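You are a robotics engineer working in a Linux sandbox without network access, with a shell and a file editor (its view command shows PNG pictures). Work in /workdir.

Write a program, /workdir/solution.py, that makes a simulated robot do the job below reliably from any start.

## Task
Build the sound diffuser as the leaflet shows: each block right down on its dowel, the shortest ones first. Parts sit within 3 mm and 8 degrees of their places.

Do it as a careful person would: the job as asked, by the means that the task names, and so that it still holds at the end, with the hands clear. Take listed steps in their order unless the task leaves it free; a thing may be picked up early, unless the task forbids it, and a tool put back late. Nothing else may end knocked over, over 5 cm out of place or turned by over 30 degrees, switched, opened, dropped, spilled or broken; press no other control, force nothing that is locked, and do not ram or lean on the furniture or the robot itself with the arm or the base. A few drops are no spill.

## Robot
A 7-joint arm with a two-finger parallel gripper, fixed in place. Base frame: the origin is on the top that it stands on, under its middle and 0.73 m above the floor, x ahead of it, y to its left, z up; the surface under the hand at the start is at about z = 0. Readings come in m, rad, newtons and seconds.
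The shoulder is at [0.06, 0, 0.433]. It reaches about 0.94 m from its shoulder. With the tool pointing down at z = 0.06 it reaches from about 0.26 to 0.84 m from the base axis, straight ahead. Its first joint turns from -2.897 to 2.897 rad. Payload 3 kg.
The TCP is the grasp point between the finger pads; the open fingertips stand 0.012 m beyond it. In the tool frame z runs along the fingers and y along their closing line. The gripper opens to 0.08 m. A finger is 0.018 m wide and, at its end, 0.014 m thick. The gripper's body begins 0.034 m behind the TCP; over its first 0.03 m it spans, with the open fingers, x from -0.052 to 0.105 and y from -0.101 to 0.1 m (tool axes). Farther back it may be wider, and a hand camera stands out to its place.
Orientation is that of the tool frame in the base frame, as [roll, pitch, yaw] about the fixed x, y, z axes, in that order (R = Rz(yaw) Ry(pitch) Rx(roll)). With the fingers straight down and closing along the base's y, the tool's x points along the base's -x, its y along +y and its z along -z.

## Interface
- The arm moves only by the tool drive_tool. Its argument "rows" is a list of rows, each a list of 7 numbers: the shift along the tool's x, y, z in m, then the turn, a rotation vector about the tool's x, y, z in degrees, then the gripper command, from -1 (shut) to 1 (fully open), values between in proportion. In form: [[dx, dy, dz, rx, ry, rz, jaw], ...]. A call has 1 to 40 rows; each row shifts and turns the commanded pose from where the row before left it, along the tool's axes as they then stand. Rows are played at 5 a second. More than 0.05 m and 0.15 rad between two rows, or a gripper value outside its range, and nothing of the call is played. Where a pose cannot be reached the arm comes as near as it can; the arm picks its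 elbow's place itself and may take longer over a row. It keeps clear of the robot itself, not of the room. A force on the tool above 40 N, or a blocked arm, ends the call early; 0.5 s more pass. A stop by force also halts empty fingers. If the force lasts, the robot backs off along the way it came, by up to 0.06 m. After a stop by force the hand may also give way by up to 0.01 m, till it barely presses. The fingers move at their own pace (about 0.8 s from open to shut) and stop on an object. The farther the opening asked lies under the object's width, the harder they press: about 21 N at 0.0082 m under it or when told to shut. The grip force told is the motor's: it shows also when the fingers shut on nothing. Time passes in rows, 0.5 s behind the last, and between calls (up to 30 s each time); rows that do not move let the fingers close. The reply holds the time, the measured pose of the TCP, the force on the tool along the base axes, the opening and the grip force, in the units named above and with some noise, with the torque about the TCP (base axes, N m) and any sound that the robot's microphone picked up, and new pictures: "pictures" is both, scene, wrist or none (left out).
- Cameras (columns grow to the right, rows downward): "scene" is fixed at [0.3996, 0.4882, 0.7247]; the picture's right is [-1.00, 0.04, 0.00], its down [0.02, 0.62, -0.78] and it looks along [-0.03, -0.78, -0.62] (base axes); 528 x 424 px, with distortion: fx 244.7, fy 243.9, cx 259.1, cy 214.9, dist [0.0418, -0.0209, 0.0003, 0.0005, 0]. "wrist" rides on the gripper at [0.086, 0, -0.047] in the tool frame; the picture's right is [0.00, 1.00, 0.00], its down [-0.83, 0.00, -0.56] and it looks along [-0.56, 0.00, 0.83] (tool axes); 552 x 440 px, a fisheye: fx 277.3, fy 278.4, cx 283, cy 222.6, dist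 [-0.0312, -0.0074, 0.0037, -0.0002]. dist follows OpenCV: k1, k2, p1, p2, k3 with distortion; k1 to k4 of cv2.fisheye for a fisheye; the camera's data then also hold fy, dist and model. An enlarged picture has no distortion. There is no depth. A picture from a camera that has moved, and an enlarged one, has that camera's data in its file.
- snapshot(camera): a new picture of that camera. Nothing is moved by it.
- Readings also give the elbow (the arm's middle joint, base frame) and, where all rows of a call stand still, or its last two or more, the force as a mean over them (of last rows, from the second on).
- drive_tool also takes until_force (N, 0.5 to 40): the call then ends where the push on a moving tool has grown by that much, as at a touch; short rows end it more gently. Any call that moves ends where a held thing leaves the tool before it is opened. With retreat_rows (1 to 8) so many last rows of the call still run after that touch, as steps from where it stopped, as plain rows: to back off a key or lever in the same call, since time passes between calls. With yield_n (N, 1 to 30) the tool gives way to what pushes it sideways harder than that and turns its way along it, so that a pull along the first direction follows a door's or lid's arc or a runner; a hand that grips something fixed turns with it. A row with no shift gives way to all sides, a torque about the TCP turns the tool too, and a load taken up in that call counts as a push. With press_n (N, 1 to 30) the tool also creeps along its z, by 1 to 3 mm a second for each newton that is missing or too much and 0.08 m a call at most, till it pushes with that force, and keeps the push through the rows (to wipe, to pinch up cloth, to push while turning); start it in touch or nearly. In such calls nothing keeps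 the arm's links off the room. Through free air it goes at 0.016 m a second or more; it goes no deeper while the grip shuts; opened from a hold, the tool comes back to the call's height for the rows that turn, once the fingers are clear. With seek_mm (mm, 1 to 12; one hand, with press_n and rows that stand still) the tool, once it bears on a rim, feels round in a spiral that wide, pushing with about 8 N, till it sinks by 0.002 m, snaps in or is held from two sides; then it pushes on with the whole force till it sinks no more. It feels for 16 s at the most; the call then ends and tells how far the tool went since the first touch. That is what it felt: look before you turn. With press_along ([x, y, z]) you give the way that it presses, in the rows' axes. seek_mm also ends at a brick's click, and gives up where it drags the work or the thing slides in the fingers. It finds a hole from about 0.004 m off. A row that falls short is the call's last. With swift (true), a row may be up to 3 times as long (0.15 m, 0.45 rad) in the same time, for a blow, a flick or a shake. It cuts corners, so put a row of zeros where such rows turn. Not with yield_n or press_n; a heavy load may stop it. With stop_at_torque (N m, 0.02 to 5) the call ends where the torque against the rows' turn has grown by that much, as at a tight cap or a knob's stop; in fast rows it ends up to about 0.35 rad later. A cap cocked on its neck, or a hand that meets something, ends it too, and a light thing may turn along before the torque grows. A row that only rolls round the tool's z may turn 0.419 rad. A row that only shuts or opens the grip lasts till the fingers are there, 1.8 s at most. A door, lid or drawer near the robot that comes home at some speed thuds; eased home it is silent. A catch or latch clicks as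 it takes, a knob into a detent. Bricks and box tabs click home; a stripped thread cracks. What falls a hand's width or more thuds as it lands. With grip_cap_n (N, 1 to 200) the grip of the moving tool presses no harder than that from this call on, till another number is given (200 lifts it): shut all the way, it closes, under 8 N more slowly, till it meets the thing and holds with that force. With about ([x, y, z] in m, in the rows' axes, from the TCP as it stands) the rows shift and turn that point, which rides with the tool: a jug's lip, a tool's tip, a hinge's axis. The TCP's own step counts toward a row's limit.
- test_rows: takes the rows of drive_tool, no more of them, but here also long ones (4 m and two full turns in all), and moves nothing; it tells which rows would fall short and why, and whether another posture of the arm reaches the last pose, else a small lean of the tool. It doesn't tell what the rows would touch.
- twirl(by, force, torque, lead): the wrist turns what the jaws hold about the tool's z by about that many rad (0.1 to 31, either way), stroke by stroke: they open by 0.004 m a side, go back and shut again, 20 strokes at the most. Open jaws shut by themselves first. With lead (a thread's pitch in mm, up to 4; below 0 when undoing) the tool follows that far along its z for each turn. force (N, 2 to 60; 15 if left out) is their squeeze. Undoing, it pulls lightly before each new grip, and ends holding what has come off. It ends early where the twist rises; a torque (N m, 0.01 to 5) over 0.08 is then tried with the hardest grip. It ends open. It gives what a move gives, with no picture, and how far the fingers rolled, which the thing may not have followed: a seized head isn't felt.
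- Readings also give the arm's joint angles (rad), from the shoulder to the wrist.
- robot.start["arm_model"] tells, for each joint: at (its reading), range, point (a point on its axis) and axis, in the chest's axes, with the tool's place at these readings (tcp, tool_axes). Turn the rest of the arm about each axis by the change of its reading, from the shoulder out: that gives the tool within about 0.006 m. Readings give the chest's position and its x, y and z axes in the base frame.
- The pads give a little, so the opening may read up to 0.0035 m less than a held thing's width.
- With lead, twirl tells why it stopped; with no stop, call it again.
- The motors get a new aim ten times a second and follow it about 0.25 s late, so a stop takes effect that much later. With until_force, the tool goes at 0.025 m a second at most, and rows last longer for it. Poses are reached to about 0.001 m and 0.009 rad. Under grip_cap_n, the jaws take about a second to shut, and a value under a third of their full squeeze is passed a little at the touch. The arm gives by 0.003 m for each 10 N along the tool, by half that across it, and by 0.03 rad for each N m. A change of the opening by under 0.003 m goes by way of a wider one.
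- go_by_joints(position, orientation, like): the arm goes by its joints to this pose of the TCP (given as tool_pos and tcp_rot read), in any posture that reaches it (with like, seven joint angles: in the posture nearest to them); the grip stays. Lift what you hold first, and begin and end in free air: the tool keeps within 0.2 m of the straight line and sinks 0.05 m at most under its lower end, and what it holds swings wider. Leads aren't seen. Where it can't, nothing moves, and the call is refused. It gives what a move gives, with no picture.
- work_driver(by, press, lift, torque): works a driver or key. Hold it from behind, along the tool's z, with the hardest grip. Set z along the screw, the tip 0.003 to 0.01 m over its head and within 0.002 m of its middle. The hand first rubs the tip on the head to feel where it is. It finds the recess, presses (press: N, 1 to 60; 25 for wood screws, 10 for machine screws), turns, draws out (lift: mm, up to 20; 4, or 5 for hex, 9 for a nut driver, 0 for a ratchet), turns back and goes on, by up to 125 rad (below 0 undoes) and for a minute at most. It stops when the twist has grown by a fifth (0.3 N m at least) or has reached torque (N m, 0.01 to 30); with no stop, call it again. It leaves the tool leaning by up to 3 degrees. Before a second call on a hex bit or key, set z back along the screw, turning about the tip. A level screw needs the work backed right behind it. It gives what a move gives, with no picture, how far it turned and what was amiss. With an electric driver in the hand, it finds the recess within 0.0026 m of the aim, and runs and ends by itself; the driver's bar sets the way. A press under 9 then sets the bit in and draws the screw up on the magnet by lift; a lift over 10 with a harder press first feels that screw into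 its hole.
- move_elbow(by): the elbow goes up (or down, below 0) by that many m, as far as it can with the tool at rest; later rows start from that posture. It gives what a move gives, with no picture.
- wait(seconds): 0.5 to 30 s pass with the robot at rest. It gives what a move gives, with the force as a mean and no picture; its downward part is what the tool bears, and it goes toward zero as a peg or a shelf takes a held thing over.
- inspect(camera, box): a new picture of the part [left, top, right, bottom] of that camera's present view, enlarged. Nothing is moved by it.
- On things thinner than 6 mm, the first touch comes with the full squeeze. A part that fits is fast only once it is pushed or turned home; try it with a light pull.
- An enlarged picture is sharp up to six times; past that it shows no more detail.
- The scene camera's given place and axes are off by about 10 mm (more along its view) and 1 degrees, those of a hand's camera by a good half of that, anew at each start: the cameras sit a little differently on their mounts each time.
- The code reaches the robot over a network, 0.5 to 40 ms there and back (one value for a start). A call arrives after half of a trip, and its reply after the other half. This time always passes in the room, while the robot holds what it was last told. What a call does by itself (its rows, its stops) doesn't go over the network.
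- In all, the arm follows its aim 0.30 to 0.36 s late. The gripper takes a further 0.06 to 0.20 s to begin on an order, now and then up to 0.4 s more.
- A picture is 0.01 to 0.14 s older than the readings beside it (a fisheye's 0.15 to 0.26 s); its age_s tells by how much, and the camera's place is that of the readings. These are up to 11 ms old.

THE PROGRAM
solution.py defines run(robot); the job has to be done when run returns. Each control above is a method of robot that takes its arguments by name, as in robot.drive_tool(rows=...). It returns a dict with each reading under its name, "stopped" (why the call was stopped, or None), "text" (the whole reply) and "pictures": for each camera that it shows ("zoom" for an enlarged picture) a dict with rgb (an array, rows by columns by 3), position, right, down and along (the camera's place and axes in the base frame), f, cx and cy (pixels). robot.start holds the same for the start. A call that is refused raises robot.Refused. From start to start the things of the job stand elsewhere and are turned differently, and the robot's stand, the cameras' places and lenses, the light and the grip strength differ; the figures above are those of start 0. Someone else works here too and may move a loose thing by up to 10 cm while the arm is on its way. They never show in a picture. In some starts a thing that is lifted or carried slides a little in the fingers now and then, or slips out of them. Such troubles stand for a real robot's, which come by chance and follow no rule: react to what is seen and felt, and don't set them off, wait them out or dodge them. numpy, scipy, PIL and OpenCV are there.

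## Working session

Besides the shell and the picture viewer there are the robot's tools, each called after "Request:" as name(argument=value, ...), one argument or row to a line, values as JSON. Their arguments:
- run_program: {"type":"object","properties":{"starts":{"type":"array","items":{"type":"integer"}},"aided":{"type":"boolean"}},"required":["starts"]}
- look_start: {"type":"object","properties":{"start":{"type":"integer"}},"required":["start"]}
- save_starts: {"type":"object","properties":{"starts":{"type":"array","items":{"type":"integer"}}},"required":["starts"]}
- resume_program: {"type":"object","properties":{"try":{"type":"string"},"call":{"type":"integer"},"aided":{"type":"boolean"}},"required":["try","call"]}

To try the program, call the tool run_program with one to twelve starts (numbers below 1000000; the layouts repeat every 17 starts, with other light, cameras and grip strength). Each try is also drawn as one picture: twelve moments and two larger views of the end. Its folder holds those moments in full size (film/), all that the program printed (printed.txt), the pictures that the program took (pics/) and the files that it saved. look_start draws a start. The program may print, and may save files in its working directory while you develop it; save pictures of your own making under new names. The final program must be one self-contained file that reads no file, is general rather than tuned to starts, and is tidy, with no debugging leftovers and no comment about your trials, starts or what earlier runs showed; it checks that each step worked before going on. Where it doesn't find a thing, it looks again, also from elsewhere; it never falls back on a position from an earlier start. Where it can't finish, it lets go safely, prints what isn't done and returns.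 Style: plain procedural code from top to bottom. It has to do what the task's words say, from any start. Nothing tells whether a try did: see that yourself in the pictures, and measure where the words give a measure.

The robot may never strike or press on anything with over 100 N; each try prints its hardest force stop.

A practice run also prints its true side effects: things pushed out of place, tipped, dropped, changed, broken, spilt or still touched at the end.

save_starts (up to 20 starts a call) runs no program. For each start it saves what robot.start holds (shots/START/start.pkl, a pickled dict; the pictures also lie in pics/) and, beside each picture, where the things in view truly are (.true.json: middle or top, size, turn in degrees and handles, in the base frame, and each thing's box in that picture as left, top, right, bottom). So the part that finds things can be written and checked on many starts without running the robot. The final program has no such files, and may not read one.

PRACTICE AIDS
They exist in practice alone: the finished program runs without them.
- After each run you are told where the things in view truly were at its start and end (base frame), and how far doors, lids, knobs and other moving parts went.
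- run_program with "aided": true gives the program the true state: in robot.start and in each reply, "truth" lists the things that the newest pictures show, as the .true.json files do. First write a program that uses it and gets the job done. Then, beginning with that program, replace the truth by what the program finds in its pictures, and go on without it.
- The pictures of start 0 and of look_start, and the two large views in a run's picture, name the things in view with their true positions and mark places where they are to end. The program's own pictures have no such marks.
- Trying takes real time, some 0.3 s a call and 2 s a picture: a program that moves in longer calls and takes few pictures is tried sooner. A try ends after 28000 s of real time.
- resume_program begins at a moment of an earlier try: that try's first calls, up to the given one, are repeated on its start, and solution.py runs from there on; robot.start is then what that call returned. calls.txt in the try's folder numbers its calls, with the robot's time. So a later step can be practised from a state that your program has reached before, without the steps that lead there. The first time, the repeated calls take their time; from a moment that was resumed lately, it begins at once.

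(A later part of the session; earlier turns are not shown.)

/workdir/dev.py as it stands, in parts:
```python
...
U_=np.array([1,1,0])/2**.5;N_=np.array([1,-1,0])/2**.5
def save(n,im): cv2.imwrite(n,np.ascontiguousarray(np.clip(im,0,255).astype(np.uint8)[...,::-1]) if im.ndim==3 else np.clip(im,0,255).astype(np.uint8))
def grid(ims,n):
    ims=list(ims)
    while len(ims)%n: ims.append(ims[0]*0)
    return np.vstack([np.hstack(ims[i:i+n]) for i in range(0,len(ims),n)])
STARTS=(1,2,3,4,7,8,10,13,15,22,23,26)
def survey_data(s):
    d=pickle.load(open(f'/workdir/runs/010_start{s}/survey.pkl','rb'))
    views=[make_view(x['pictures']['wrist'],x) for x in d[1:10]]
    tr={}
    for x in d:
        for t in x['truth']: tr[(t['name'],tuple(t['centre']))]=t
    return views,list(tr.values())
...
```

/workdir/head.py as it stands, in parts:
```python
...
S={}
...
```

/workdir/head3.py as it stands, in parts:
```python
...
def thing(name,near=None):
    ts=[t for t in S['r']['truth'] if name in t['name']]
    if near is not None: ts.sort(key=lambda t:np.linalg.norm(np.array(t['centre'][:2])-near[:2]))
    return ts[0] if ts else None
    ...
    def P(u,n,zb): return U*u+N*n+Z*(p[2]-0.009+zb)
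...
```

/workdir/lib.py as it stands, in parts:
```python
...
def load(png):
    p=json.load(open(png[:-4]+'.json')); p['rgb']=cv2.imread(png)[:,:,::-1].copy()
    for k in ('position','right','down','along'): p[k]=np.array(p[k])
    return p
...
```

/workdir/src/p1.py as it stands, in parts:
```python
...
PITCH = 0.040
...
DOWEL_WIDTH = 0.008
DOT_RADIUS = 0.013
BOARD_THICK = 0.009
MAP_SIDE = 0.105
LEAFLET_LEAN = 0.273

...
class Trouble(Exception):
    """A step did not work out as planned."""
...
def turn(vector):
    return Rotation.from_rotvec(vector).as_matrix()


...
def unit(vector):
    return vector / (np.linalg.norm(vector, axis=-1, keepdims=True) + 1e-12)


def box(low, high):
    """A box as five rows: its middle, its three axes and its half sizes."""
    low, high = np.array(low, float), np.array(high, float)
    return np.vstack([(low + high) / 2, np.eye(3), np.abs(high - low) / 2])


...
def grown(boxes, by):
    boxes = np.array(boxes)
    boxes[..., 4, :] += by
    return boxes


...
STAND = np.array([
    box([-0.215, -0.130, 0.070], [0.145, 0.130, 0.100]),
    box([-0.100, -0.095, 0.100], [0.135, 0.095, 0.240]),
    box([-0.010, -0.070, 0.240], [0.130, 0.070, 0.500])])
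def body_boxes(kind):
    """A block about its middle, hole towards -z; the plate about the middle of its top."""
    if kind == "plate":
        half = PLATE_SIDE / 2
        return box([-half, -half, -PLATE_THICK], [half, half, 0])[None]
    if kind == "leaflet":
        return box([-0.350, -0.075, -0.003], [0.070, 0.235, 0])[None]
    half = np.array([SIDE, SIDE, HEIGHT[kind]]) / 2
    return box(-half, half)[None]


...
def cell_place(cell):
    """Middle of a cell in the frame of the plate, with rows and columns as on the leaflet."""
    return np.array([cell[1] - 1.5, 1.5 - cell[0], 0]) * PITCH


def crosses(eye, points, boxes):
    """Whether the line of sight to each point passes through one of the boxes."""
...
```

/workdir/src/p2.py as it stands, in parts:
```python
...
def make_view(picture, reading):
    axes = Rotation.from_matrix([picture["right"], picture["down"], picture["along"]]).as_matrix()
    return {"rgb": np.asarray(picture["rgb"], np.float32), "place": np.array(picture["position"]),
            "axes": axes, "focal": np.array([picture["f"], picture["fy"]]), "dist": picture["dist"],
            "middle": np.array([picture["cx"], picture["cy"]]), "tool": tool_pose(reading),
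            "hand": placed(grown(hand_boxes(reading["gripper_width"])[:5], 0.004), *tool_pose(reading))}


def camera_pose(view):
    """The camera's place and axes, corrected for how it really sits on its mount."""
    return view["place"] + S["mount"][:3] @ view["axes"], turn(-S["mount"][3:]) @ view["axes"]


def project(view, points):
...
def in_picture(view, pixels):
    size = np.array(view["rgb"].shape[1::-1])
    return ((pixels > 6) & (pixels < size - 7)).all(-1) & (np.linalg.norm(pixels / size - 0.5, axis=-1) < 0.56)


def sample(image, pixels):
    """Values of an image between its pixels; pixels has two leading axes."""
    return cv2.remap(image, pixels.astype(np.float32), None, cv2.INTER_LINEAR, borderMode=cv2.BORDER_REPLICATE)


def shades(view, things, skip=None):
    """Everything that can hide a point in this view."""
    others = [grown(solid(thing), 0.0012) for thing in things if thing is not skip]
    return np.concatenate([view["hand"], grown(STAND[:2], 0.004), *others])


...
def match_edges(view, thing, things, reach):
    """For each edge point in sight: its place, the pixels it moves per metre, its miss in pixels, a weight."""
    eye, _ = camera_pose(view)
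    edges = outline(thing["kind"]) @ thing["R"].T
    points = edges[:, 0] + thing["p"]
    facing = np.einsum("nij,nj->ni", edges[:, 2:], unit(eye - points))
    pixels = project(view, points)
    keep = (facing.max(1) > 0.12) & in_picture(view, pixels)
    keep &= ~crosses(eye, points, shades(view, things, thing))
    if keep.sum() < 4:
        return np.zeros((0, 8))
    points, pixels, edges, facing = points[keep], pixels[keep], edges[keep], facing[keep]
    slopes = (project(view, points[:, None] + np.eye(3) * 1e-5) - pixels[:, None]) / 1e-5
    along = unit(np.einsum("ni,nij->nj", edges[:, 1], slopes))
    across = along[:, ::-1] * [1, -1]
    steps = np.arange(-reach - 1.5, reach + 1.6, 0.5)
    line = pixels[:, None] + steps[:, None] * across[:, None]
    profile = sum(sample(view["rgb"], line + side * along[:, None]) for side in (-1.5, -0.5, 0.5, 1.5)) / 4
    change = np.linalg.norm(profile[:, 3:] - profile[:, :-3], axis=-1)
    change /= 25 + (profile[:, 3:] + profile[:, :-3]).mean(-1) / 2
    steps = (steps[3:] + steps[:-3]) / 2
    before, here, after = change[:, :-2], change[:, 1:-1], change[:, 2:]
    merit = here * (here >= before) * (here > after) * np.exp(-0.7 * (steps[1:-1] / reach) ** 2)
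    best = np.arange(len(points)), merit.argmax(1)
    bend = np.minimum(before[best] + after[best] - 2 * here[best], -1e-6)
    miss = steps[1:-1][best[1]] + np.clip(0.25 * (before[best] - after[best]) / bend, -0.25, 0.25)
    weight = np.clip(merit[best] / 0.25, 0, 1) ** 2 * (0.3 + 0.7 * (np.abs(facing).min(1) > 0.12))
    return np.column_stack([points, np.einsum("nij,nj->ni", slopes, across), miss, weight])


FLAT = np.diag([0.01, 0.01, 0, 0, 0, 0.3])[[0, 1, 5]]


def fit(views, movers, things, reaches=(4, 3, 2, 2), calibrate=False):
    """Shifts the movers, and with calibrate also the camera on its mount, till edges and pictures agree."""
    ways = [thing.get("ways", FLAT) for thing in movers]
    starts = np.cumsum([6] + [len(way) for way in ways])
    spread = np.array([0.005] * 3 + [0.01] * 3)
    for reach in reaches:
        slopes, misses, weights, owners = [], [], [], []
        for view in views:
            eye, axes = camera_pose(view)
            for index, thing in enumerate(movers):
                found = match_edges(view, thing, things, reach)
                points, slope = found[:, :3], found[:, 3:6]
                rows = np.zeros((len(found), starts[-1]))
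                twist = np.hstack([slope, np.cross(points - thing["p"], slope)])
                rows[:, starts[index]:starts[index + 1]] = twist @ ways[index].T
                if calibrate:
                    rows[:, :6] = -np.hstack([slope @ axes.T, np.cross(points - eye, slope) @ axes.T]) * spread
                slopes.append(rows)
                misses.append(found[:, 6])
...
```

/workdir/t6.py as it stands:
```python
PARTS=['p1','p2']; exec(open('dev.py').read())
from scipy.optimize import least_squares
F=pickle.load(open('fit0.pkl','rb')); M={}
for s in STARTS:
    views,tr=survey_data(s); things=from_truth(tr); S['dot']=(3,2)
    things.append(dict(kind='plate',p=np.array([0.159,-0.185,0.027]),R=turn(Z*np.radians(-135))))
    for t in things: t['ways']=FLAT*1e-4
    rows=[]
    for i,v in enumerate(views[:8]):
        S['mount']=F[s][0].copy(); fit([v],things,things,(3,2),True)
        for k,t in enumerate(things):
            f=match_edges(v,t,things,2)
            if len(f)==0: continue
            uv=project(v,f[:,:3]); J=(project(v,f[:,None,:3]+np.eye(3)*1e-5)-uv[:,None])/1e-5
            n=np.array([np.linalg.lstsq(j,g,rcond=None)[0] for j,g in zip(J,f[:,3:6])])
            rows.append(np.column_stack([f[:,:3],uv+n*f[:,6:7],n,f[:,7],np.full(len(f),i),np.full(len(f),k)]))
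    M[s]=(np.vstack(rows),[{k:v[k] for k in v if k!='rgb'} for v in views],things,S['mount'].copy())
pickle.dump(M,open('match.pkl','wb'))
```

```bash
cd /workdir && python - <<'E'
s=open('src/p2.py').read()
s=s.replace('''profile = sum(sample(view["rgb"], line + side * along[:, None]) for side in (-1.5, -0.5, 0.5, 1.5)) / 4
    change = np.linalg.norm(profile[:, 3:] - profile[:, :-3], axis=-1)
    change /= 25 + (profile[:, 3:] + profile[:, :-3]).mean(-1) / 2
''','''profile = sum(sample(view["light"], line + side * along[:, None]) for side in (-1.5, -0.5, 0.5, 1.5)) / 4
    change = np.linalg.norm(profile[:, 3:] - profile[:, :-3], axis=-1)
    level = 0.012 + (profile[:, 3:] + profile[:, :-3]).mean(-1)[:, 1:-1]
''').replace("merit = here * (here","merit = here / level * (here")
s=s.replace('''    return {"rgb": np.asarray(picture["rgb"], np.float32), "place"''','''    rgb = np.asarray(picture["rgb"], np.float32)
    return {"rgb": rgb, "light": (rgb / 255) ** 2.2, "place"''')
open('src/p2.py','w').write(s)
s=open('src/p1.py').read().replace("DOT_RADIUS = 0.013","DOT_RADIUS = 0.0135"); open('src/p1.py','w').write(s)
E
sed -i "s/if k!='rgb'/if k not in('rgb','light')/; s/for s in STARTS:/for s in (1,3,7,8,22):/" t6.py; sed -i 's/0.013)/0.0135)/' t8.py; python t6.py; python t8.py | grep -v '^ \[ *-\?0\.[0-2][0-9 ]* *-\?0\.[0-2]'
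```

```text
1 mad 0.311 t [ 1.41 -3.4   3.16] [-0.87  0.4   0.06] half [-0.33 -0.11 -0.38 -0.3  -0.01] top [-0.09 -0.41 -0.    0.98] dot [-0.27 -2.58] sd [2.37 0.79 8.08]
1 mad 0.136 t [ 0.98 -2.03  3.92] [-0.72  0.35  0.28] half [-0.35 -0.14 -0.36 -0.22 -0.55] top [-0.04 -0.09 -0.62 -0.81] dot [-0.26 -2.47] sd [2.02 0.58 6.31]
[[ 0.04  0.07 -0.47  0.63 -0.29 -0.04  0.4  -0.25]
 [ 0.93  0.55  0.13  0.1  -0.14  0.03 -0.75 -1.76]
3 mad 0.237 t [ 2.83  0.92 16.3 ] [ 0.24  0.34 -0.57] half [-0.25 -0.08 -0.22 -0.19  0.04] top [-0.03  0.09 -0.33 -0.24] dot [-0.18 -1.94] sd [1.29 0.44 6.29]
3 mad 0.142 t [ 1.74  0.66 16.88] [ 0.29  0.37 -0.35] half [-0.32 -0.15 -0.34 -0.28 -0.52] top [ 0.12  0.04 -0.73 -0.81] dot [-0.25 -1.14] sd [1.43 1.11 5.64]
[[-0.25  0.2  -0.04  0.01 -0.    0.04  0.04  0.08]
 [ 0.94  0.48  0.07  0.26 -0.04 -0.12 -0.74 -1.58]
7 mad 0.251 t [ 2.66 -3.59  0.85] [-0.02 -0.53 -0.52] half [-0.25 -0.01 -0.21 -0.08  0.34] top [-0.08 -0.07  0.03  0.52] dot [-0.13 -0.6 ] sd [0.61 0.72 2.72]
7 mad 0.137 t [ 1.58 -2.64  0.61] [ 0.12 -0.48 -0.25] half [-0.33 -0.09 -0.3  -0.16 -0.25] top [ 0.12  0.04 -0.5  -0.63] dot [-0.22  1.26] sd [0.65 0.65 3.41]
[[ 0.7   0.32 -0.25  0.15  0.11  0.09 -0.68 -0.42]
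 [ 0.67  0.51  0.8   0.09 -0.17 -0.15 -0.78 -1.8 ]
 [ 0.    0.02 -0.09  0.04 -0.14  0.    0.    0.02]
8 mad 0.213 t [ 2.82 -4.02 -0.69] [-0.31  0.18 -0.48] half [-0.38 -0.2  -0.25 -0.18 -0.39] top [ 0.53  0.25 -0.75 -0.73] dot [-0.18 -2.72] sd [1.38 0.36 6.47]
8 mad 0.132 t [ 2.18 -3.19 -1.68] [-0.31  0.23 -0.3 ] half [-0.32 -0.14 -0.34 -0.26 -0.62] top [-0.08 -0.15 -0.72 -0.78] dot [-0.24 -0.96] sd [1.19 1.06 5.93]
[[-0.04  0.34 -0.24 -0.01 -0.35  0.08  0.37 -0.11]
 [-0.6  -0.05  0.25 -0.14 -0.11  0.42 -0.09  0.27]
 [ 0.79  0.58  0.43  0.06 -0.17 -0.24 -0.56 -1.1 ]
 [-0.01  0.    0.    0.02 -0.01  0.03 -0.   -0.05]
22 mad 0.316 t [-2.04 -3.51 -4.51] [ 0.41 -0.24 -0.16] half [-0.43 -0.23 -0.15 -0.15 -0.29] top [ 1.52  0.96 -2.14 -0.88] dot [-0.25 -3.51] sd [1.72 0.58 6.29]
22 mad 0.134 t [-1.7  -3.33 -5.58] [ 0.33 -0.27 -0.19] half [-0.38 -0.18 -0.34 -0.29 -0.58] top [ 0.21  0.02 -0.8  -0.88] dot [-0.29 -1.66] sd [2.2  0.73 6.44]
[[-0.84  0.39 -0.03  0.35 -0.35  0.3   0.06 -0.07]
 [-0.3  -0.13  0.28  0.23  0.29 -0.04 -0.23 -0.08]
 [ 0.8   0.15  0.19  0.31  0.21 -0.28 -0.65 -0.93]
 [ 0.   -0.02  0.07 -0.    0.03  0.01 -0.03 -0.05]
 [ 0.47 -0.14 -0.    0.01  0.07 -0.16 -0.17  0.09]
```

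```bash
cd /workdir && cat > t9.py <<'E'
PARTS=['p1','p2']; exec(open('dev.py').read())
import matplotlib; matplotlib.use('Agg'); import matplotlib.pyplot as plt
E
python t9.py; cat > t9.py <<'E'
PARTS=['p1','p2']; exec(open('dev.py').read())
F=pickle.load(open('fit0.pkl','rb')); rng=np.random.default_rng(0); rows=[]
names=['cream','teal','orange','brown','plate','dot','wood','desk','slab','dowel']
def un(u,n,z): return np.outer(u,U_)+np.outer(n,N_)+Z*z
for s in STARTS:
    views,tr=survey_data(s); S['mount'],things=F[s]; S['dot']=(3,2); plate=things[-1]
    for i,v in enumerate(views):
        eye,_=camera_pose(v)
        def add(name,P,top,skip=None):
            uv=project(v,P); k=in_picture(v,uv)&~crosses(eye,P,grown(shades(v,things,skip),0.002))
            if k.sum(): c=sample(v['rgb'],uv[k][None])[0]; rows.append(np.column_stack([c,np.tile([names.index(name),top,s,i],(len(c),1))]))
        for t in things[:-1]:
            h=body_boxes(t['kind'])[0,4]
            for a in range(3):
                for sg in (1,-1):
                    L=rng.uniform(-1,1,(12,3))*(h-0.004); L[:,a]=sg*h[a]; P=L@t['R'].T+t['p']
                    if sg*t['R'][:,a]@unit(eye-P[0])>0.35: add(t['kind'],P,a==2,t)
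        L=np.array([[a,b,0] for a in (-1,0,1) for b in (-1,0,1)])*0.04; add('plate',L@plate['R'].T+plate['p'],1,plate)
        add('dot',(cell_place((3,2))+rng.uniform(-.005,.005,(5,3))*[1,1,0])@plate['R'].T+plate['p'],1,plate)
        add('dowel',np.array([cell_place((a,b))+Z*0.013 for a in range(3) for b in range(4)])@plate['R'].T+plate['p'],1,plate)
        u=rng.uniform(-0.4,0.36,300); n=rng.uniform(0.15,0.335,300); k=np.abs(u+0.018)>0.12; add('wood',un(u[k],n[k],0.009),1)
        add('desk',un(rng.uniform(0.15,0.55,40),rng.uniform(-0.08,0.11,40),0),1);add('desk',un(rng.uniform(-0.45,-0.15,40),rng.uniform(-0.05,0.11,40),0),1);add('desk',un(rng.uniform(-0.3,-0.03,40),rng.uniform(0.39,0.45,40),0),1)
D=np.vstack(rows); np.save('col.npy',D)
def feat(c): l=np.log(c+6); return np.column_stack([l[:,0]-l[:,1],l[:,2]-l[:,1],l.mean(1)])
f=feat(D[:,:3])
for s in STARTS:
    print(s,*[np.median(f[(D[:,5]==s)&(D[:,3]==k)&(D[:,4]==1)],0) for k in (0,3,4,5,6,7)])
    f[D[:,5]==s,:2]-=np.median(f[(D[:,5]==s)&(D[:,3]==4)],0)[:2]
for k,n in enumerate(names):
    for top in (1,0):
        m=(D[:,3]==k)&(D[:,4]==top)
        if m.sum(): print(n,top,m.sum(),*np.percentile(f[m],[3,50,97],axis=0).T)
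im=np.full((800,1600,3),255,np.uint8); cols=[(200,200,0),(0,150,150),(255,120,0),(120,0,120),(0,0,0),(0,0,255),(0,200,0),(150,150,150),(0,0,0),(255,0,0)]
for j in rng.permutation(len(D))[:40000]:
    c=cols[int(D[j,3])]; cv2.circle(im,(int(330+f[j,0]*400),int(120-f[j,1]*400)),1,c,-1); cv2.circle(im,(int(1000+(f[j,0]*0.5-f[j,1]*0.87)*330),int(800-(f[j,2]-2.2)*230)),1,c,-1)
save('v/a.png',im)
E
python t9.py
```

```text
1 [ 0.06 -0.19  5.14] [ 0.31 -0.23  4.17] [ 0.06 -0.04  3.71] [ 0.04 -0.08  5.  ] [ 0.29 -0.44  4.35] [-0.03 -0.03  4.96]
2 [ 0.02 -0.15  5.19] [ 0.27 -0.2   4.22] [ 0.   -0.01  3.75] [ 0.   -0.04  5.05] [ 0.24 -0.39  4.46] [-0.07  0.01  5.02]
3 [ 0.1  -0.22  5.17] [ 0.34 -0.26  4.28] [ 0.08 -0.08  3.77] [ 0.07 -0.09  5.1 ] [ 0.32 -0.46  4.38] [ 0.01 -0.07  4.99]
4 [ 0.08 -0.25  4.93] [ 0.33 -0.29  3.91] [ 0.07 -0.09  3.53] [ 0.07 -0.13  4.72] [ 0.31 -0.49  4.16] [-0.01 -0.08  4.69]
7 [ 0.09 -0.22  4.93] [ 0.34 -0.26  3.96] [ 0.08 -0.07  3.51] [ 0.07 -0.09  4.83] [ 0.31 -0.45  4.18] [-0.   -0.04  4.78]
8 [ 0.09 -0.17  5.15] [ 0.33 -0.21  4.15] [ 0.08 -0.03  3.78] [ 0.07 -0.06  5.08] [ 0.31 -0.42  4.34] [-0.   -0.01  4.96]
10 [ 0.08 -0.21  5.04] [ 0.31 -0.23  4.05] [ 0.06 -0.06  3.62] [ 0.05 -0.08  4.91] [ 0.3  -0.43  4.27] [-0.02 -0.04  4.87]
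13 [ 0.11 -0.23  4.77] [ 0.36 -0.26  3.86] [ 0.1  -0.06  3.39] [ 0.09 -0.11  4.66] [ 0.35 -0.47  3.96] [ 0.02 -0.05  4.59]
15 [ 0.1  -0.2   4.95] [ 0.35 -0.24  3.97] [ 0.09 -0.03  3.55] [ 0.08 -0.07  4.85] [ 0.32 -0.43  4.19] [ 0.01 -0.03  4.72]
22 [ 0.08 -0.22  5.12] [ 0.32 -0.26  4.16] [ 0.08 -0.07  3.78] [ 0.06 -0.1   5.07] [ 0.3  -0.46  4.32] [-0.   -0.06  4.93]
23 [ 0.11 -0.25  4.69] [ 0.37 -0.3   3.76] [ 0.11 -0.1   3.24] [ 0.1  -0.13  4.59] [ 0.36 -0.51  3.9 ] [ 0.02 -0.08  4.54]
26 [ 0.1  -0.22  4.87] [ 0.33 -0.24  3.88] [ 0.08 -0.06  3.41] [ 0.07 -0.08  4.77] [ 0.32 -0.45  4.05] [ 0.   -0.04  4.66]
cream 1 2887 [-0.01  0.01  0.09] [-0.25 -0.15 -0.09] [4.33 4.95 5.29]
cream 0 1403 [0.07 0.12 0.22] [-0.45 -0.29 -0.22] [3.46 4.17 4.54]
teal 1 3896 [-0.74 -0.64 -0.42] [-0.16 -0.01  0.02] [3.45 4.11 4.51]
teal 0 3073 [-0.73 -0.46 -0.15] [-0.33 -0.09 -0.02] [2.82 3.6  4.15]
orange 1 2217 [0.4  0.47 0.55] [-0.98 -0.81 -0.59] [4.   4.53 4.87]
orange 0 1178 [0.52 0.61 0.72] [-1.22 -0.98 -0.71] [3.07 3.58 4.04]
brown 1 2297 [0.21 0.26 0.3 ] [-0.29 -0.19 -0.13] [3.63 4.03 4.36]
brown 0 2009 [0.29 0.37 0.45] [-0.55 -0.4  -0.27] [2.8  3.21 3.61]
plate 1 777 [-0.05  0.    0.15] [-0.24  0.    0.06] [2.76 3.57 4.11]
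dot 1 328 [-0.03 -0.01  0.03] [-0.07 -0.03  0.  ] [4.49 4.92 5.27]
wood 1 6209 [0.19 0.24 0.4 ] [-0.63 -0.39 -0.29] [3.28 4.21 4.81]
desk 1 6725 [-0.1  -0.08  0.02] [-0.14  0.01  0.04] [3.91 4.78 5.16]
dowel 1 1084 [0.13 0.18 0.3 ] [-0.53 -0.3  -0.21] [3.6  4.34 4.87]Traceback (most recent call last):
  File "/workdir/t9.py", line 2, in <module>
    import matplotlib; matplotlib.use('Agg'); import matplotlib.pyplot as plt
    ^^^^^^^^^^^^^^^^^
ModuleNotFoundError: No module named 'matplotlib'
```

View /workdir/v/a.png

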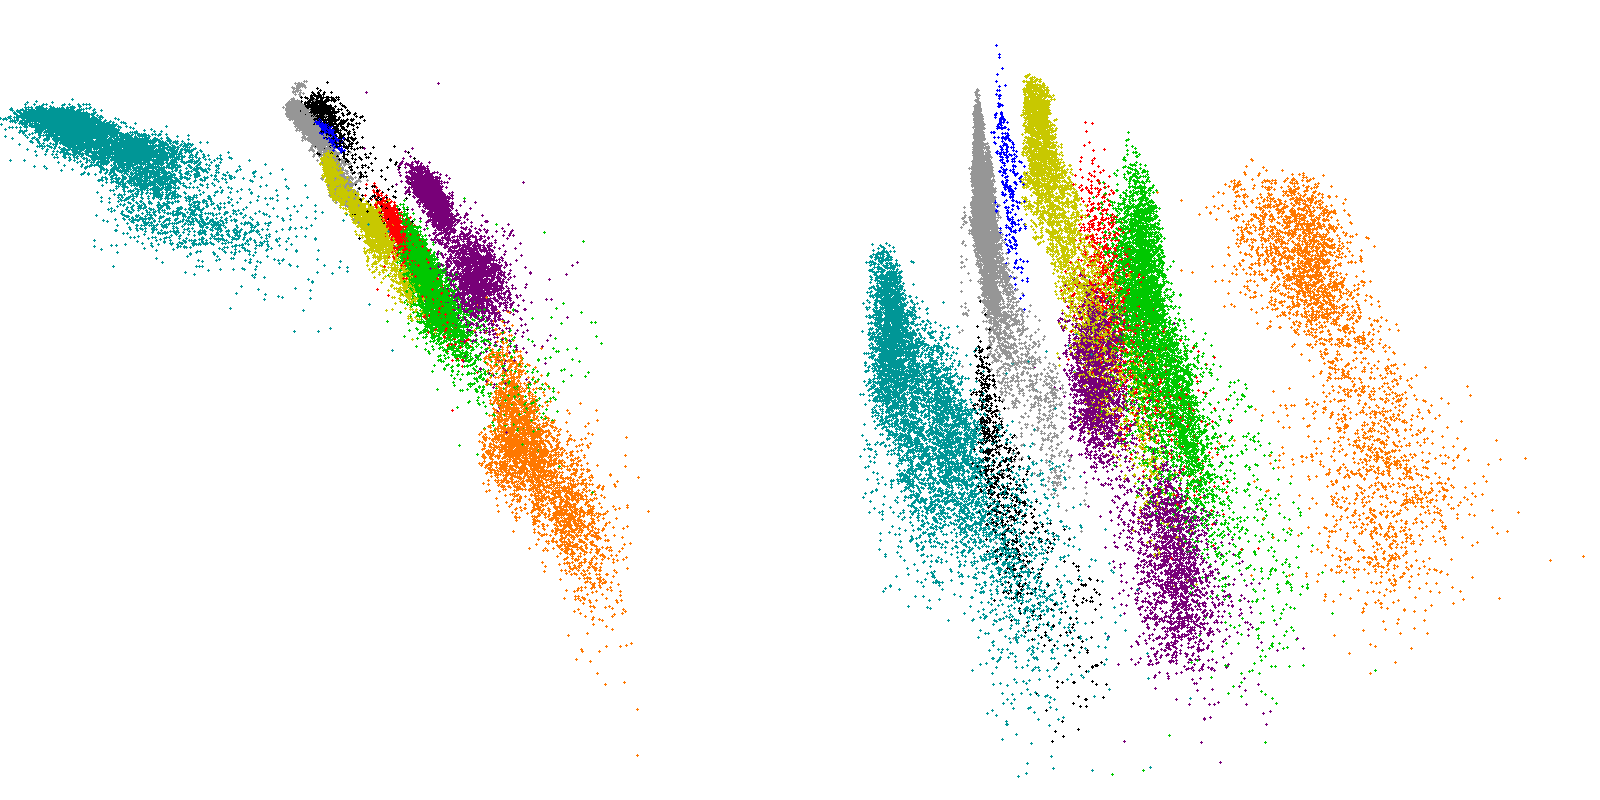

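```bash
cd /workdir && cat > t10.py <<'E'
PARTS=['p1','p2']; exec(open('dev.py').read())
F=pickle.load(open('fit0.pkl','rb')); D=np.load('col.npy')
names=['cream','teal','orange','brown','plate','dot','wood','desk','slab','dowel']
T=np.array([[0.45,0.44,-0.89],[0.89,-1.34,0.45],[1/3,1/3,1/3]])
f=np.log(D[:,:3]+6)@T.T
for s in STARTS:
    views,tr=survey_data(s); S['mount']=np.zeros(6); allc=[]
    for v in views:
        x,y=np.meshgrid(np.linspace(-0.03,0.13,12),[-0.12,-0.11,0.11,0.12]); P=np.stack([x,y,x*0+0.1],-1).reshape(-1,3)
        uv=project(v,P); k=in_picture(v,uv)&~crosses(camera_pose(v)[0],P,STAND[1:])
        if k.sum(): allc.append(np.log(sample(v['rgb'],uv[k][None])[0]+6)@T.T)
    ref=np.median(np.vstack(allc),0); m=D[:,5]==s
    # desk mode: commonest near-neutral bright chroma
    g=np.vstack([(np.log(v['rgb'][20:300:4,60:490:4]+6)@T.T).reshape(-1,3) for v in views]); g=g[(np.abs(g[:,0])<0.25)&(np.abs(g[:,1])<0.2)]; g=g[g[:,2]>np.percentile(g[:,2],50)]; r2=np.median(g,0)
    pl=np.median(f[m&(D[:,3]==4)],0); br=np.median(f[m&(D[:,3]==3)&(D[:,4]==1)],0); cr=np.median(f[m&(D[:,3]==0)&(D[:,4]==1)],0)
    print(s,ref,pl-ref,br-ref,cr-ref,'|',r2,pl-r2,br-r2,cr-r2)
    f[m]-=r2
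for k,n in enumerate(names):
    for top in (1,0):
        m=(D[:,3]==k)&(D[:,4]==top)
        if m.sum(): print(n,top,m.sum(),*np.percentile(f[m],[3,16,50,84,97],axis=0).T)
# leaflet
ims=[]
for s in (1,8):
    views,tr=survey_data(s); S['mount']=F[s][0]
    for i in (3,5,6):
        up=N_*np.sin(0.273)+Z*np.cos(0.273); a,b=np.meshgrid(np.arange(0.25,-0.03,-0.0006),np.arange(0.2,-0.03,-0.0006))
        P=a[...,None]*U_+b[...,None]*up+N_*0.351
        ims.append(sample(views[i]['rgb'],project(views[i],P))*1.5)
save('v/a.png',grid(ims,3))
E
python t10.py
```

```text
1 [-0.03  0.    4.28] [ 0.09  0.02 -0.57] [ 0.37  0.16 -0.11] [ 0.22 -0.03  0.86] | [ 0.01 -0.04  5.01] [ 0.05  0.06 -1.29] [ 0.34  0.2  -0.84] [0.19 0.01 0.13]
2 [-0.07 -0.02  4.27] [ 0.09  0.02 -0.53] [ 0.37  0.16 -0.06] [ 0.22 -0.02  0.92] | [-0.04 -0.06  5.  ] [ 0.05  0.06 -1.25] [ 0.33  0.2  -0.78] [0.18 0.01 0.19]
3 [0.02 0.02 4.32] [ 0.08  0.01 -0.55] [ 0.37  0.16 -0.04] [ 0.22 -0.03  0.85] | [ 0.05 -0.02  5.07] [ 0.06  0.05 -1.3 ] [ 0.34  0.2  -0.79] [0.2  0.01 0.1 ]
4 [ 0.01 -0.    4.  ] [ 0.1   0.02 -0.48] [ 0.39  0.16 -0.1 ] [ 0.24 -0.03  0.93] | [ 0.06 -0.04  4.8 ] [ 0.06  0.06 -1.27] [ 0.35  0.21 -0.89] [0.2  0.01 0.14]
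7 [-0.    0.02  4.09] [ 0.1   0.03 -0.58] [ 0.38  0.16 -0.13] [ 0.24 -0.03  0.84] | [ 0.03 -0.02  4.81] [ 0.07  0.07 -1.3 ] [ 0.35  0.2  -0.85] [0.2  0.01 0.12]
8 [-0.03  0.03  4.25] [ 0.09  0.02 -0.48] [ 0.37  0.16 -0.1 ] [ 0.23 -0.03  0.9 ] | [ 0.   -0.01  4.98] [ 0.05  0.06 -1.2 ] [ 0.33  0.2  -0.83] [0.19 0.01 0.17]
10 [-0.02  0.01  4.15] [ 0.1   0.02 -0.53] [ 0.37  0.16 -0.1 ] [ 0.24 -0.03  0.88] | [ 0.02 -0.03  4.89] [ 0.06  0.06 -1.27] [ 0.33  0.2  -0.83] [0.2  0.02 0.15]
13 [0.01 0.04 3.97] [ 0.09  0.02 -0.59] [ 0.38  0.16 -0.11] [ 0.24 -0.03  0.8 ] | [ 0.05 -0.01  4.65] [ 0.05  0.06 -1.27] [ 0.34  0.2  -0.8 ] [0.21 0.01 0.12]
15 [-0.02  0.03  4.11] [ 0.08  0.02 -0.56] [ 0.38  0.16 -0.13] [ 0.23 -0.03  0.84] | [ 0.02 -0.01  4.83] [ 0.05  0.07 -1.27] [ 0.34  0.21 -0.85] [0.2  0.02 0.13]
22 [0.   0.01 4.31] [ 0.09  0.02 -0.53] [ 0.37  0.16 -0.15] [ 0.23 -0.03  0.81] | [ 0.04 -0.03  5.01] [ 0.06  0.06 -1.23] [ 0.33  0.2  -0.85] [0.19 0.01 0.11]
23 [0.03 0.03 3.86] [ 0.11  0.02 -0.61] [ 0.4   0.17 -0.1 ] [ 0.23 -0.03  0.83] | [ 0.07 -0.01  4.62] [ 0.07  0.06 -1.38] [ 0.36  0.21 -0.87] [0.2  0.01 0.07]
26 [-0.01  0.03  3.97] [ 0.1   0.02 -0.56] [ 0.37  0.16 -0.08] [ 0.25 -0.03  0.9 ] | [ 0.03 -0.02  4.74] [ 0.06  0.06 -1.33] [ 0.33  0.2  -0.86] [0.21 0.01 0.13]
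cream 1 2887 [0.14 0.16 0.2  0.26 0.32] [-0.01  0.    0.01  0.02  0.03] [-0.44 -0.21  0.12  0.24  0.31]
cream 0 1403 [0.29 0.32 0.37 0.49 0.56] [0.01 0.02 0.04 0.06 0.08] [-1.31 -1.01 -0.69 -0.52 -0.37]
teal 1 3896 [-0.29 -0.26 -0.22 -0.09  0.  ] [-0.59 -0.56 -0.51 -0.44 -0.37] [-1.3  -1.07 -0.73 -0.57 -0.47]
teal 0 3073 [-0.24 -0.16 -0.07  0.13  0.26] [-0.6  -0.5  -0.4  -0.3  -0.19] [-1.98 -1.65 -1.26 -0.99 -0.77]
orange 1 2217 [0.78 0.88 0.98 1.07 1.17] [0.04 0.08 0.13 0.17 0.2 ] [-0.82 -0.5  -0.31 -0.21 -0.13]
orange 0 1178 [0.93 1.08 1.21 1.32 1.45] [0.08 0.12 0.16 0.21 0.26] [-1.71 -1.49 -1.3  -1.09 -0.96]
brown 1 2297 [0.27 0.3  0.34 0.39 0.44] [0.17 0.19 0.2  0.22 0.23] [-1.16 -0.94 -0.83 -0.73 -0.64]
brown 0 2009 [0.44 0.51 0.58 0.64 0.73] [0.14 0.17 0.21 0.25 0.29] [-1.93 -1.79 -1.65 -1.52 -1.36]
plate 1 777 [-0.01  0.01  0.06  0.17  0.32] [0.02 0.04 0.06 0.09 0.13] [-2.02 -1.67 -1.28 -1.   -0.86]
dot 1 328 [0.05 0.06 0.08 0.1  0.13] [0.03 0.04 0.04 0.05 0.06] [-0.22 -0.12  0.03  0.19  0.33]
wood 1 6209 [0.41 0.45 0.51 0.63 0.8 ] [0.06 0.08 0.1  0.12 0.16] [-1.54 -1.07 -0.65 -0.31 -0.14]
desk 1 6725 [-0.01 -0.01  0.01  0.05  0.19] [-0.01 -0.01  0.    0.01  0.03] [-0.96 -0.45 -0.05  0.1   0.17]
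dowel 1 1084 [0.3  0.34 0.4  0.52 0.66] [0.06 0.08 0.09 0.11 0.12] [-1.2  -0.92 -0.53 -0.25 -0.07]
```

View /workdir/v/a.png

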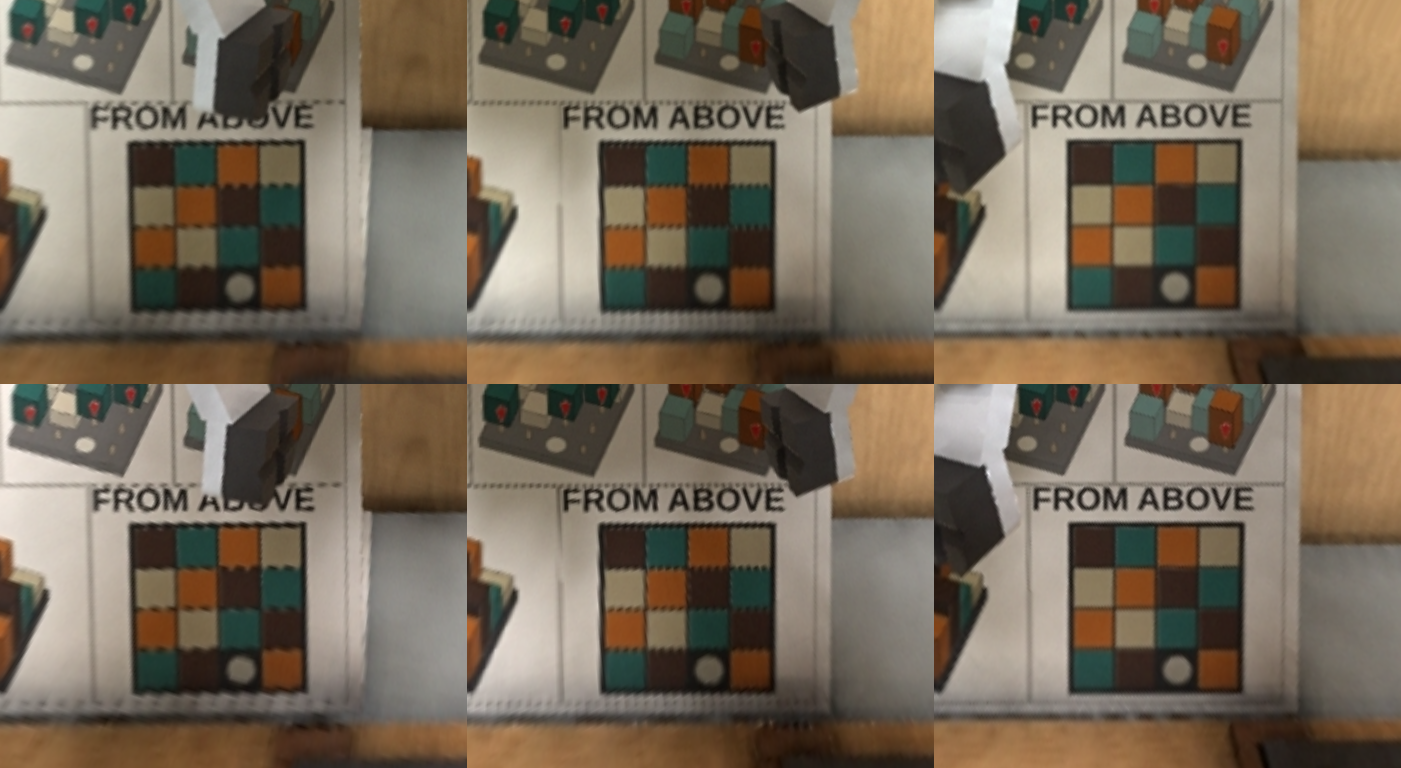

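```bash
cd /workdir && python - <<'E'
s=open('src/p1.py').read()
s=s.replace('box([-0.350, -0.075, -0.003], [0.070, 0.235, 0])','box([-0.335, -0.067, -0.003], [0.089, 0.245, 0])')
s=s.replace("BOARD_THICK = 0.009\nMAP_SIDE = 0.105\n","BOARD = np.array([0.800, 0.205, 0.009])\nSTOP_TOP = 0.021\nMAP_SIDE = 0.105\nMAP_HEIGHT = 0.062\n")
open('src/p1.py','w').write(s)
s=open('src/p2.py').read()
s=s.replace('''def fit(views, movers, things, reaches=(4, 3, 2, 2), calibrate=False):''','''def fit(views, movers, things, reaches=(4, 3, 2, 2), calibrate=False, match=match_edges):''').replace("found = match_edges(view, thing, things, reach)","found = match(view, thing, things, reach)")
s=s.replace('''FLAT = np.diag(''','''def match_dot(view, plate, things, reach):
    """Like match_edges, for the middle of the plate's white dot, which is found from far off."""
    middle = plate["p"] + plate["R"] @ cell_place(S["dot"])
    steps = np.arange(-45, 46) * 0.001
    points = middle + np.dstack([*np.meshgrid(steps, steps), np.zeros((91, 91))])
    pixels = project(view, points)
    rim = points[30:61:5, 30:61:5]
    if not in_picture(view, pixels[45, 45]) or crosses(camera_pose(view)[0], rim, shades(view, things, plate)).any():
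        return np.zeros((0, 8))
    disc = np.hypot(*np.meshgrid(steps[25:66], steps[25:66])) < DOT_RADIUS
    likeness = cv2.matchTemplate(sample(view["rgb"], pixels).min(-1), np.float32(disc), cv2.TM_CCOEFF_NORMED)
    _, best, _, (column, row) = cv2.minMaxLoc(likeness)
    here = project(view, middle)
    slopes = (project(view, middle + np.eye(3) * 1e-5) - here).T / 1e-5
    return np.column_stack([[middle] * 2, slopes, pixels[row + 20, column + 20] - here, [3.0 * (best > 0.75)] * 2])


FLAT = np.diag(''')
open('src/p2.py','w').write(s)
E
cat > src/p3.py <<'E'


# ---------------------------------------------------------------- finding things

# Colours as warmth, tint and brightness against the grey of the robot's stand: mean and spread, lit and shaded.
COLOUR_AXES = np.array([[0.45, 0.44, -0.89], [0.89, -1.34, 0.45], [0.33, 0.33, 0.33]], np.float32)
COLOURS = {
    "cream": [(0.24, -0.03, 0.80, 0.05, 0.025, 0.30), (0.40, -0.01, 0.10, 0.07, 0.02, 0.30)],
    "teal": [(-0.15, -0.54, -0.05, 0.12, 0.09, 0.40), (0.00, -0.42, -0.55, 0.16, 0.11, 0.40)],
    "orange": [(1.02, 0.09, 0.38, 0.13, 0.06, 0.35), (1.25, 0.12, -0.55, 0.15, 0.06, 0.40)],
    "brown": [(0.38, 0.165, -0.10, 0.06, 0.03, 0.35), (0.58, 0.18, -0.90, 0.10, 0.04, 0.35)],
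    "dark": [(0.09, 0.02, -0.50, 0.08, 0.03, 0.40), (0.28, 0.03, -1.15, 0.10, 0.04, 0.35)],
    "pale": [(0.07, -0.025, 0.65, 0.05, 0.03, 0.30), (0.18, -0.02, 0.00, 0.06, 0.025, 0.28)],
    "wood": [(0.53, 0.06, 0.20, 0.07, 0.028, 0.35), (0.72, 0.08, -0.55, 0.10, 0.035, 0.35)]}
STEP = 0.002
CORNER = np.array([-0.45, -0.75])
GRID = CORNER + STEP * np.dstack(np.meshgrid(np.arange(650), np.arange(750)))


def tones(rgb):
    return np.log(rgb + 6) @ COLOUR_AXES.T


def measure_grey(views):
    """Takes the colour of the robot's own stand as the reference for the light and the camera."""
    x, y = np.meshgrid(np.linspace(-0.03, 0.13, 12), [-0.12, -0.11, 0.11, 0.12])
    points = np.stack([x, y, np.full_like(x, 0.1)], -1)
    found = []
    for view in views:
        pixels = project(view, points)
        keep = in_picture(view, pixels) & ~crosses(camera_pose(view)[0], points, STAND[1:])
        found.append(tones(sample(view["rgb"], pixels))[keep])
    S["grey"] = np.median(np.concatenate(found), 0)


def colour_shares(view):
    """For each colour, a picture of how likely each pixel shows it."""
    if "shares" not in view:
        tone = tones(cv2.GaussianBlur(view["rgb"], (0, 0), 0.7)) - S["grey"]
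        shares = {name: sum((1 + (((tone - row[:3]) / row[3:]) ** 2).sum(-1) / 6) ** -5 for row in np.float32(rows))
                  for name, rows in COLOURS.items()}
        total = sum(shares.values()) + 0.002
        view["shares"] = {name: share / total for name, share in shares.items()}
    return view["shares"]


def hidden_pixels(view, boxes, above):
    """The pixels that are covered by what those boxes have above a given height."""
    mask = np.zeros(view["rgb"].shape[:2], np.float32)
    eye, axes = camera_pose(view)
    lattice = np.stack(np.meshgrid(*[np.linspace(-1, 1, 5)] * 3), -1).reshape(-1, 3)
    for part in boxes:
        points = part[0] + (lattice * part[4]) @ part[1:4]
        if points[:, 2].max() > above + 0.006:
            points[:, 2] = np.maximum(points[:, 2], above)
            points = points[unit(points - eye) @ axes[2] > 0.1]
            if len(points):
                cv2.fillConvexPoly(mask, cv2.convexHull(np.int32(np.round(project(view, points)))), 1)
    return mask


def plan_view(views, z, names, things=()):
    """The level plane at height z, seen from above: colour shares, and edges as strength and doubled angle."""
    total = np.full(GRID.shape[:2], 0.15, np.float32)
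    maps = {name: np.zeros_like(total) for name in names}
    maps["edge"] = np.zeros(total.shape, np.complex64)
    coarse = cv2.resize(GRID, None, fx=0.2, fy=0.2, interpolation=cv2.INTER_AREA)
    points = np.dstack([coarse, np.full(coarse.shape[:2], z)])
    for view in views:
        eye, _ = camera_pose(view)
        pixels = project(view, points)
        weight = in_picture(view, pixels) * np.clip(unit(eye - points)[..., 2] * 2.5 - 1.1, 0, 1)
        pixels, weight = (cv2.resize(np.float32(part), None, fx=5, fy=5) for part in (pixels, weight))
        weight *= 1 - sample(hidden_pixels(view, shades(view, things), z), pixels)
        total += weight
        for name in names:
            maps[name] += weight * sample(colour_shares(view)[name], pixels)
        level = sample(np.log(cv2.GaussianBlur(view["rgb"], (0, 0), 0.8) + 12), pixels)
        slope = cv2.Sobel(level, cv2.CV_32F, 1, 0) + 1j * cv2.Sobel(level, cv2.CV_32F, 0, 1)
        edge = (slope * slope) @ np.ones(3, np.float32)
        maps["edge"] += weight * edge / (np.abs(edge) + 0.25)
    return {name: values / total for name, values in maps.items()}


def read(values, spots, offsets, yaw=0.0):
    """Mean of a plan view over some turned offsets round each spot."""
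    places = spots[:, None] + np.reshape(offsets, (-1, 2)) @ turn(Z * yaw)[:2, :2].T
    index = np.clip(np.rint((places - CORNER) / STEP).astype(int), 0, np.array(values.shape[::-1]) - 1)
    return values[index[..., 1], index[..., 0]].mean(1)


def lattice(xs, ys):
    return np.dstack(np.meshgrid(xs, ys)).reshape(-1, 2)


def rim_strength(edges, spots, half, yaw):
    """How well the four sides of a rectangle round each spot lie on edges."""
    along = np.linspace(-0.8, 0.8, 7)
    sides = [sign * (read(edges, spots, lattice(*line) * half, yaw) * np.exp(-2j * yaw)).real
             for end in (-1, 1) for sign, line in ((1, ([end], along)), (-1, (along, [end])))]
    return np.sqrt(np.clip(sides, 0, 1) + 0.02).mean(0) ** 2


def peaks(spots, yaws, scores, count, apart):
    """The best spots that lie well apart, each with its best turn and its score."""
    best = scores.max(0, initial=0)
    found = []
    while len(found) < count and best.max(initial=0) > 0:
        index = best.argmax()
        found.append((spots[index], yaws[scores[:, index].argmax()], best[index]))
        best[np.linalg.norm(spots - spots[index], axis=1) < apart] = 0
    return found


def colour_match(views, thing, things):
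    """Share of a block's visible surface that has its colour, and how many points of it were in sight."""
    half = body_boxes(thing["kind"])[0, 4]
    face = lattice([-0.7, 0, 0.7], [-0.7, 0, 0.7])
    local = np.concatenate([np.insert(face, axis, end, 1) for axis in range(3) for end in (-1, 1)])
    points = thing["p"] + (local * half) @ thing["R"].T
    normals = np.trunc(local) @ thing["R"].T
    found = [np.zeros(0)]
    for view in views:
        eye, _ = camera_pose(view)
        pixels = project(view, points)
        keep = in_picture(view, pixels) & ((unit(eye - points) * normals).sum(1) > 0.3)
        keep &= ~crosses(eye, points, shades(view, things, thing))
        found.append(sample(colour_shares(view)[thing["kind"]], pixels[None])[0, keep])
    found = np.concatenate(found)
    return found.sum() / max(len(found), 1), len(found)


def find_leaflet(views):
    """The leaflet, by its square map of coloured cells, and the colour that the map gives each cell."""
    lean = turn(X * (np.pi / 2 - LEAFLET_LEAN))
    names = ["teal", "orange", "brown", "pale", "cream"]
    rows = [(y * MAP_SIDE / 4 * lean[:, 1]) for y in (-1.5, -0.5, 0.5, 1.5)]
    maps = [plan_view(views, MAP_HEIGHT + row[2], names) for row in rows]
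    vivid = [plan["teal"] + plan["orange"] + plan["brown"] for plan in maps]
    spots = GRID[::2, ::2][cv2.blur(vivid[1], (25, 25))[::2, ::2] > 0.15]
    yaws = np.radians(np.arange(0, 360, 5))
    scores = np.zeros((len(yaws), len(spots)))
    for index, yaw in enumerate(yaws):
        for row, plan, colour in zip(rows, maps, vivid):
            inside = read(colour, spots, lattice(np.array([-1.5, -0.5, 0.5, 1.5]) * MAP_SIDE / 4, [row[1]]), yaw)
            paper = read(plan["pale"] + 0, spots, lattice([-0.064, 0.064], [row[1]]), yaw)
            scores[index] += inside * (0.3 + paper)
    cells = np.array([cell_place((i, j)) for i in range(4) for j in range(4)]) * MAP_SIDE / 4.1 / PITCH
    patch = np.insert(lattice([-0.003, 0.003], [-0.003, 0.003]), 2, 0, 1)
    for spot, yaw, _ in peaks(spots, yaws, scores, 6, 0.02):
        leaflet = {"kind": "leaflet", "p": np.r_[spot, MAP_HEIGHT], "R": turn(Z * yaw) @ lean}
        fit(views, [leaflet], [], (8, 6, 4, 3, 2))
        print("leaflet", spot, yaw, _, leaflet["p"], leaflet["agrees"], leaflet["seen"])
        if leaflet["agrees"] > 0.45:
            return leaflet
    raise Trouble("the leaflet's map was not found")
E
cat > t11.py <<'E'
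PARTS=['p1','p2','p3']; exec(open('dev.py').read())
F=pickle.load(open('fit0.pkl','rb'))
s=1
views,tr=survey_data(s); S['mount']=F[s][0]; S['dot']=(3,2); measure_grey(views); print(S['grey'])
cols=dict(cream=(255,240,150),teal=(0,200,200),orange=(255,120,0),brown=(170,0,170),dark=(40,40,120),pale=(150,150,150),wood=(0,120,0))
def lab(sh): return sum(sh[n][...,None]*np.array(c) for n,c in cols.items() if n in sh)
t0=time.time(); ims=[lab(colour_shares(v)) for v in views]; print(time.time()-t0); save('v/a.png',grid(ims[:1]+ims[3:4]+ims[6:7],3))
ims=[]
for z in (0.114,0.089,0.062,0.027):
    t0=time.time(); m=plan_view(views,z,list(COLOURS)); print(time.time()-t0)
    ims+= [lab(m)[100:560,100:560][::-1],np.dstack([np.abs(m['edge'])*255]*3)[100:560,100:560][::-1]]
save('v/b.png',grid(ims,4))
E
python t11.py
```

```text
[-0.03 -0.    4.25]
5.953164577484131
1.9426829814910889
2.391178846359253
2.1010730266571045
2.6877996921539307
```

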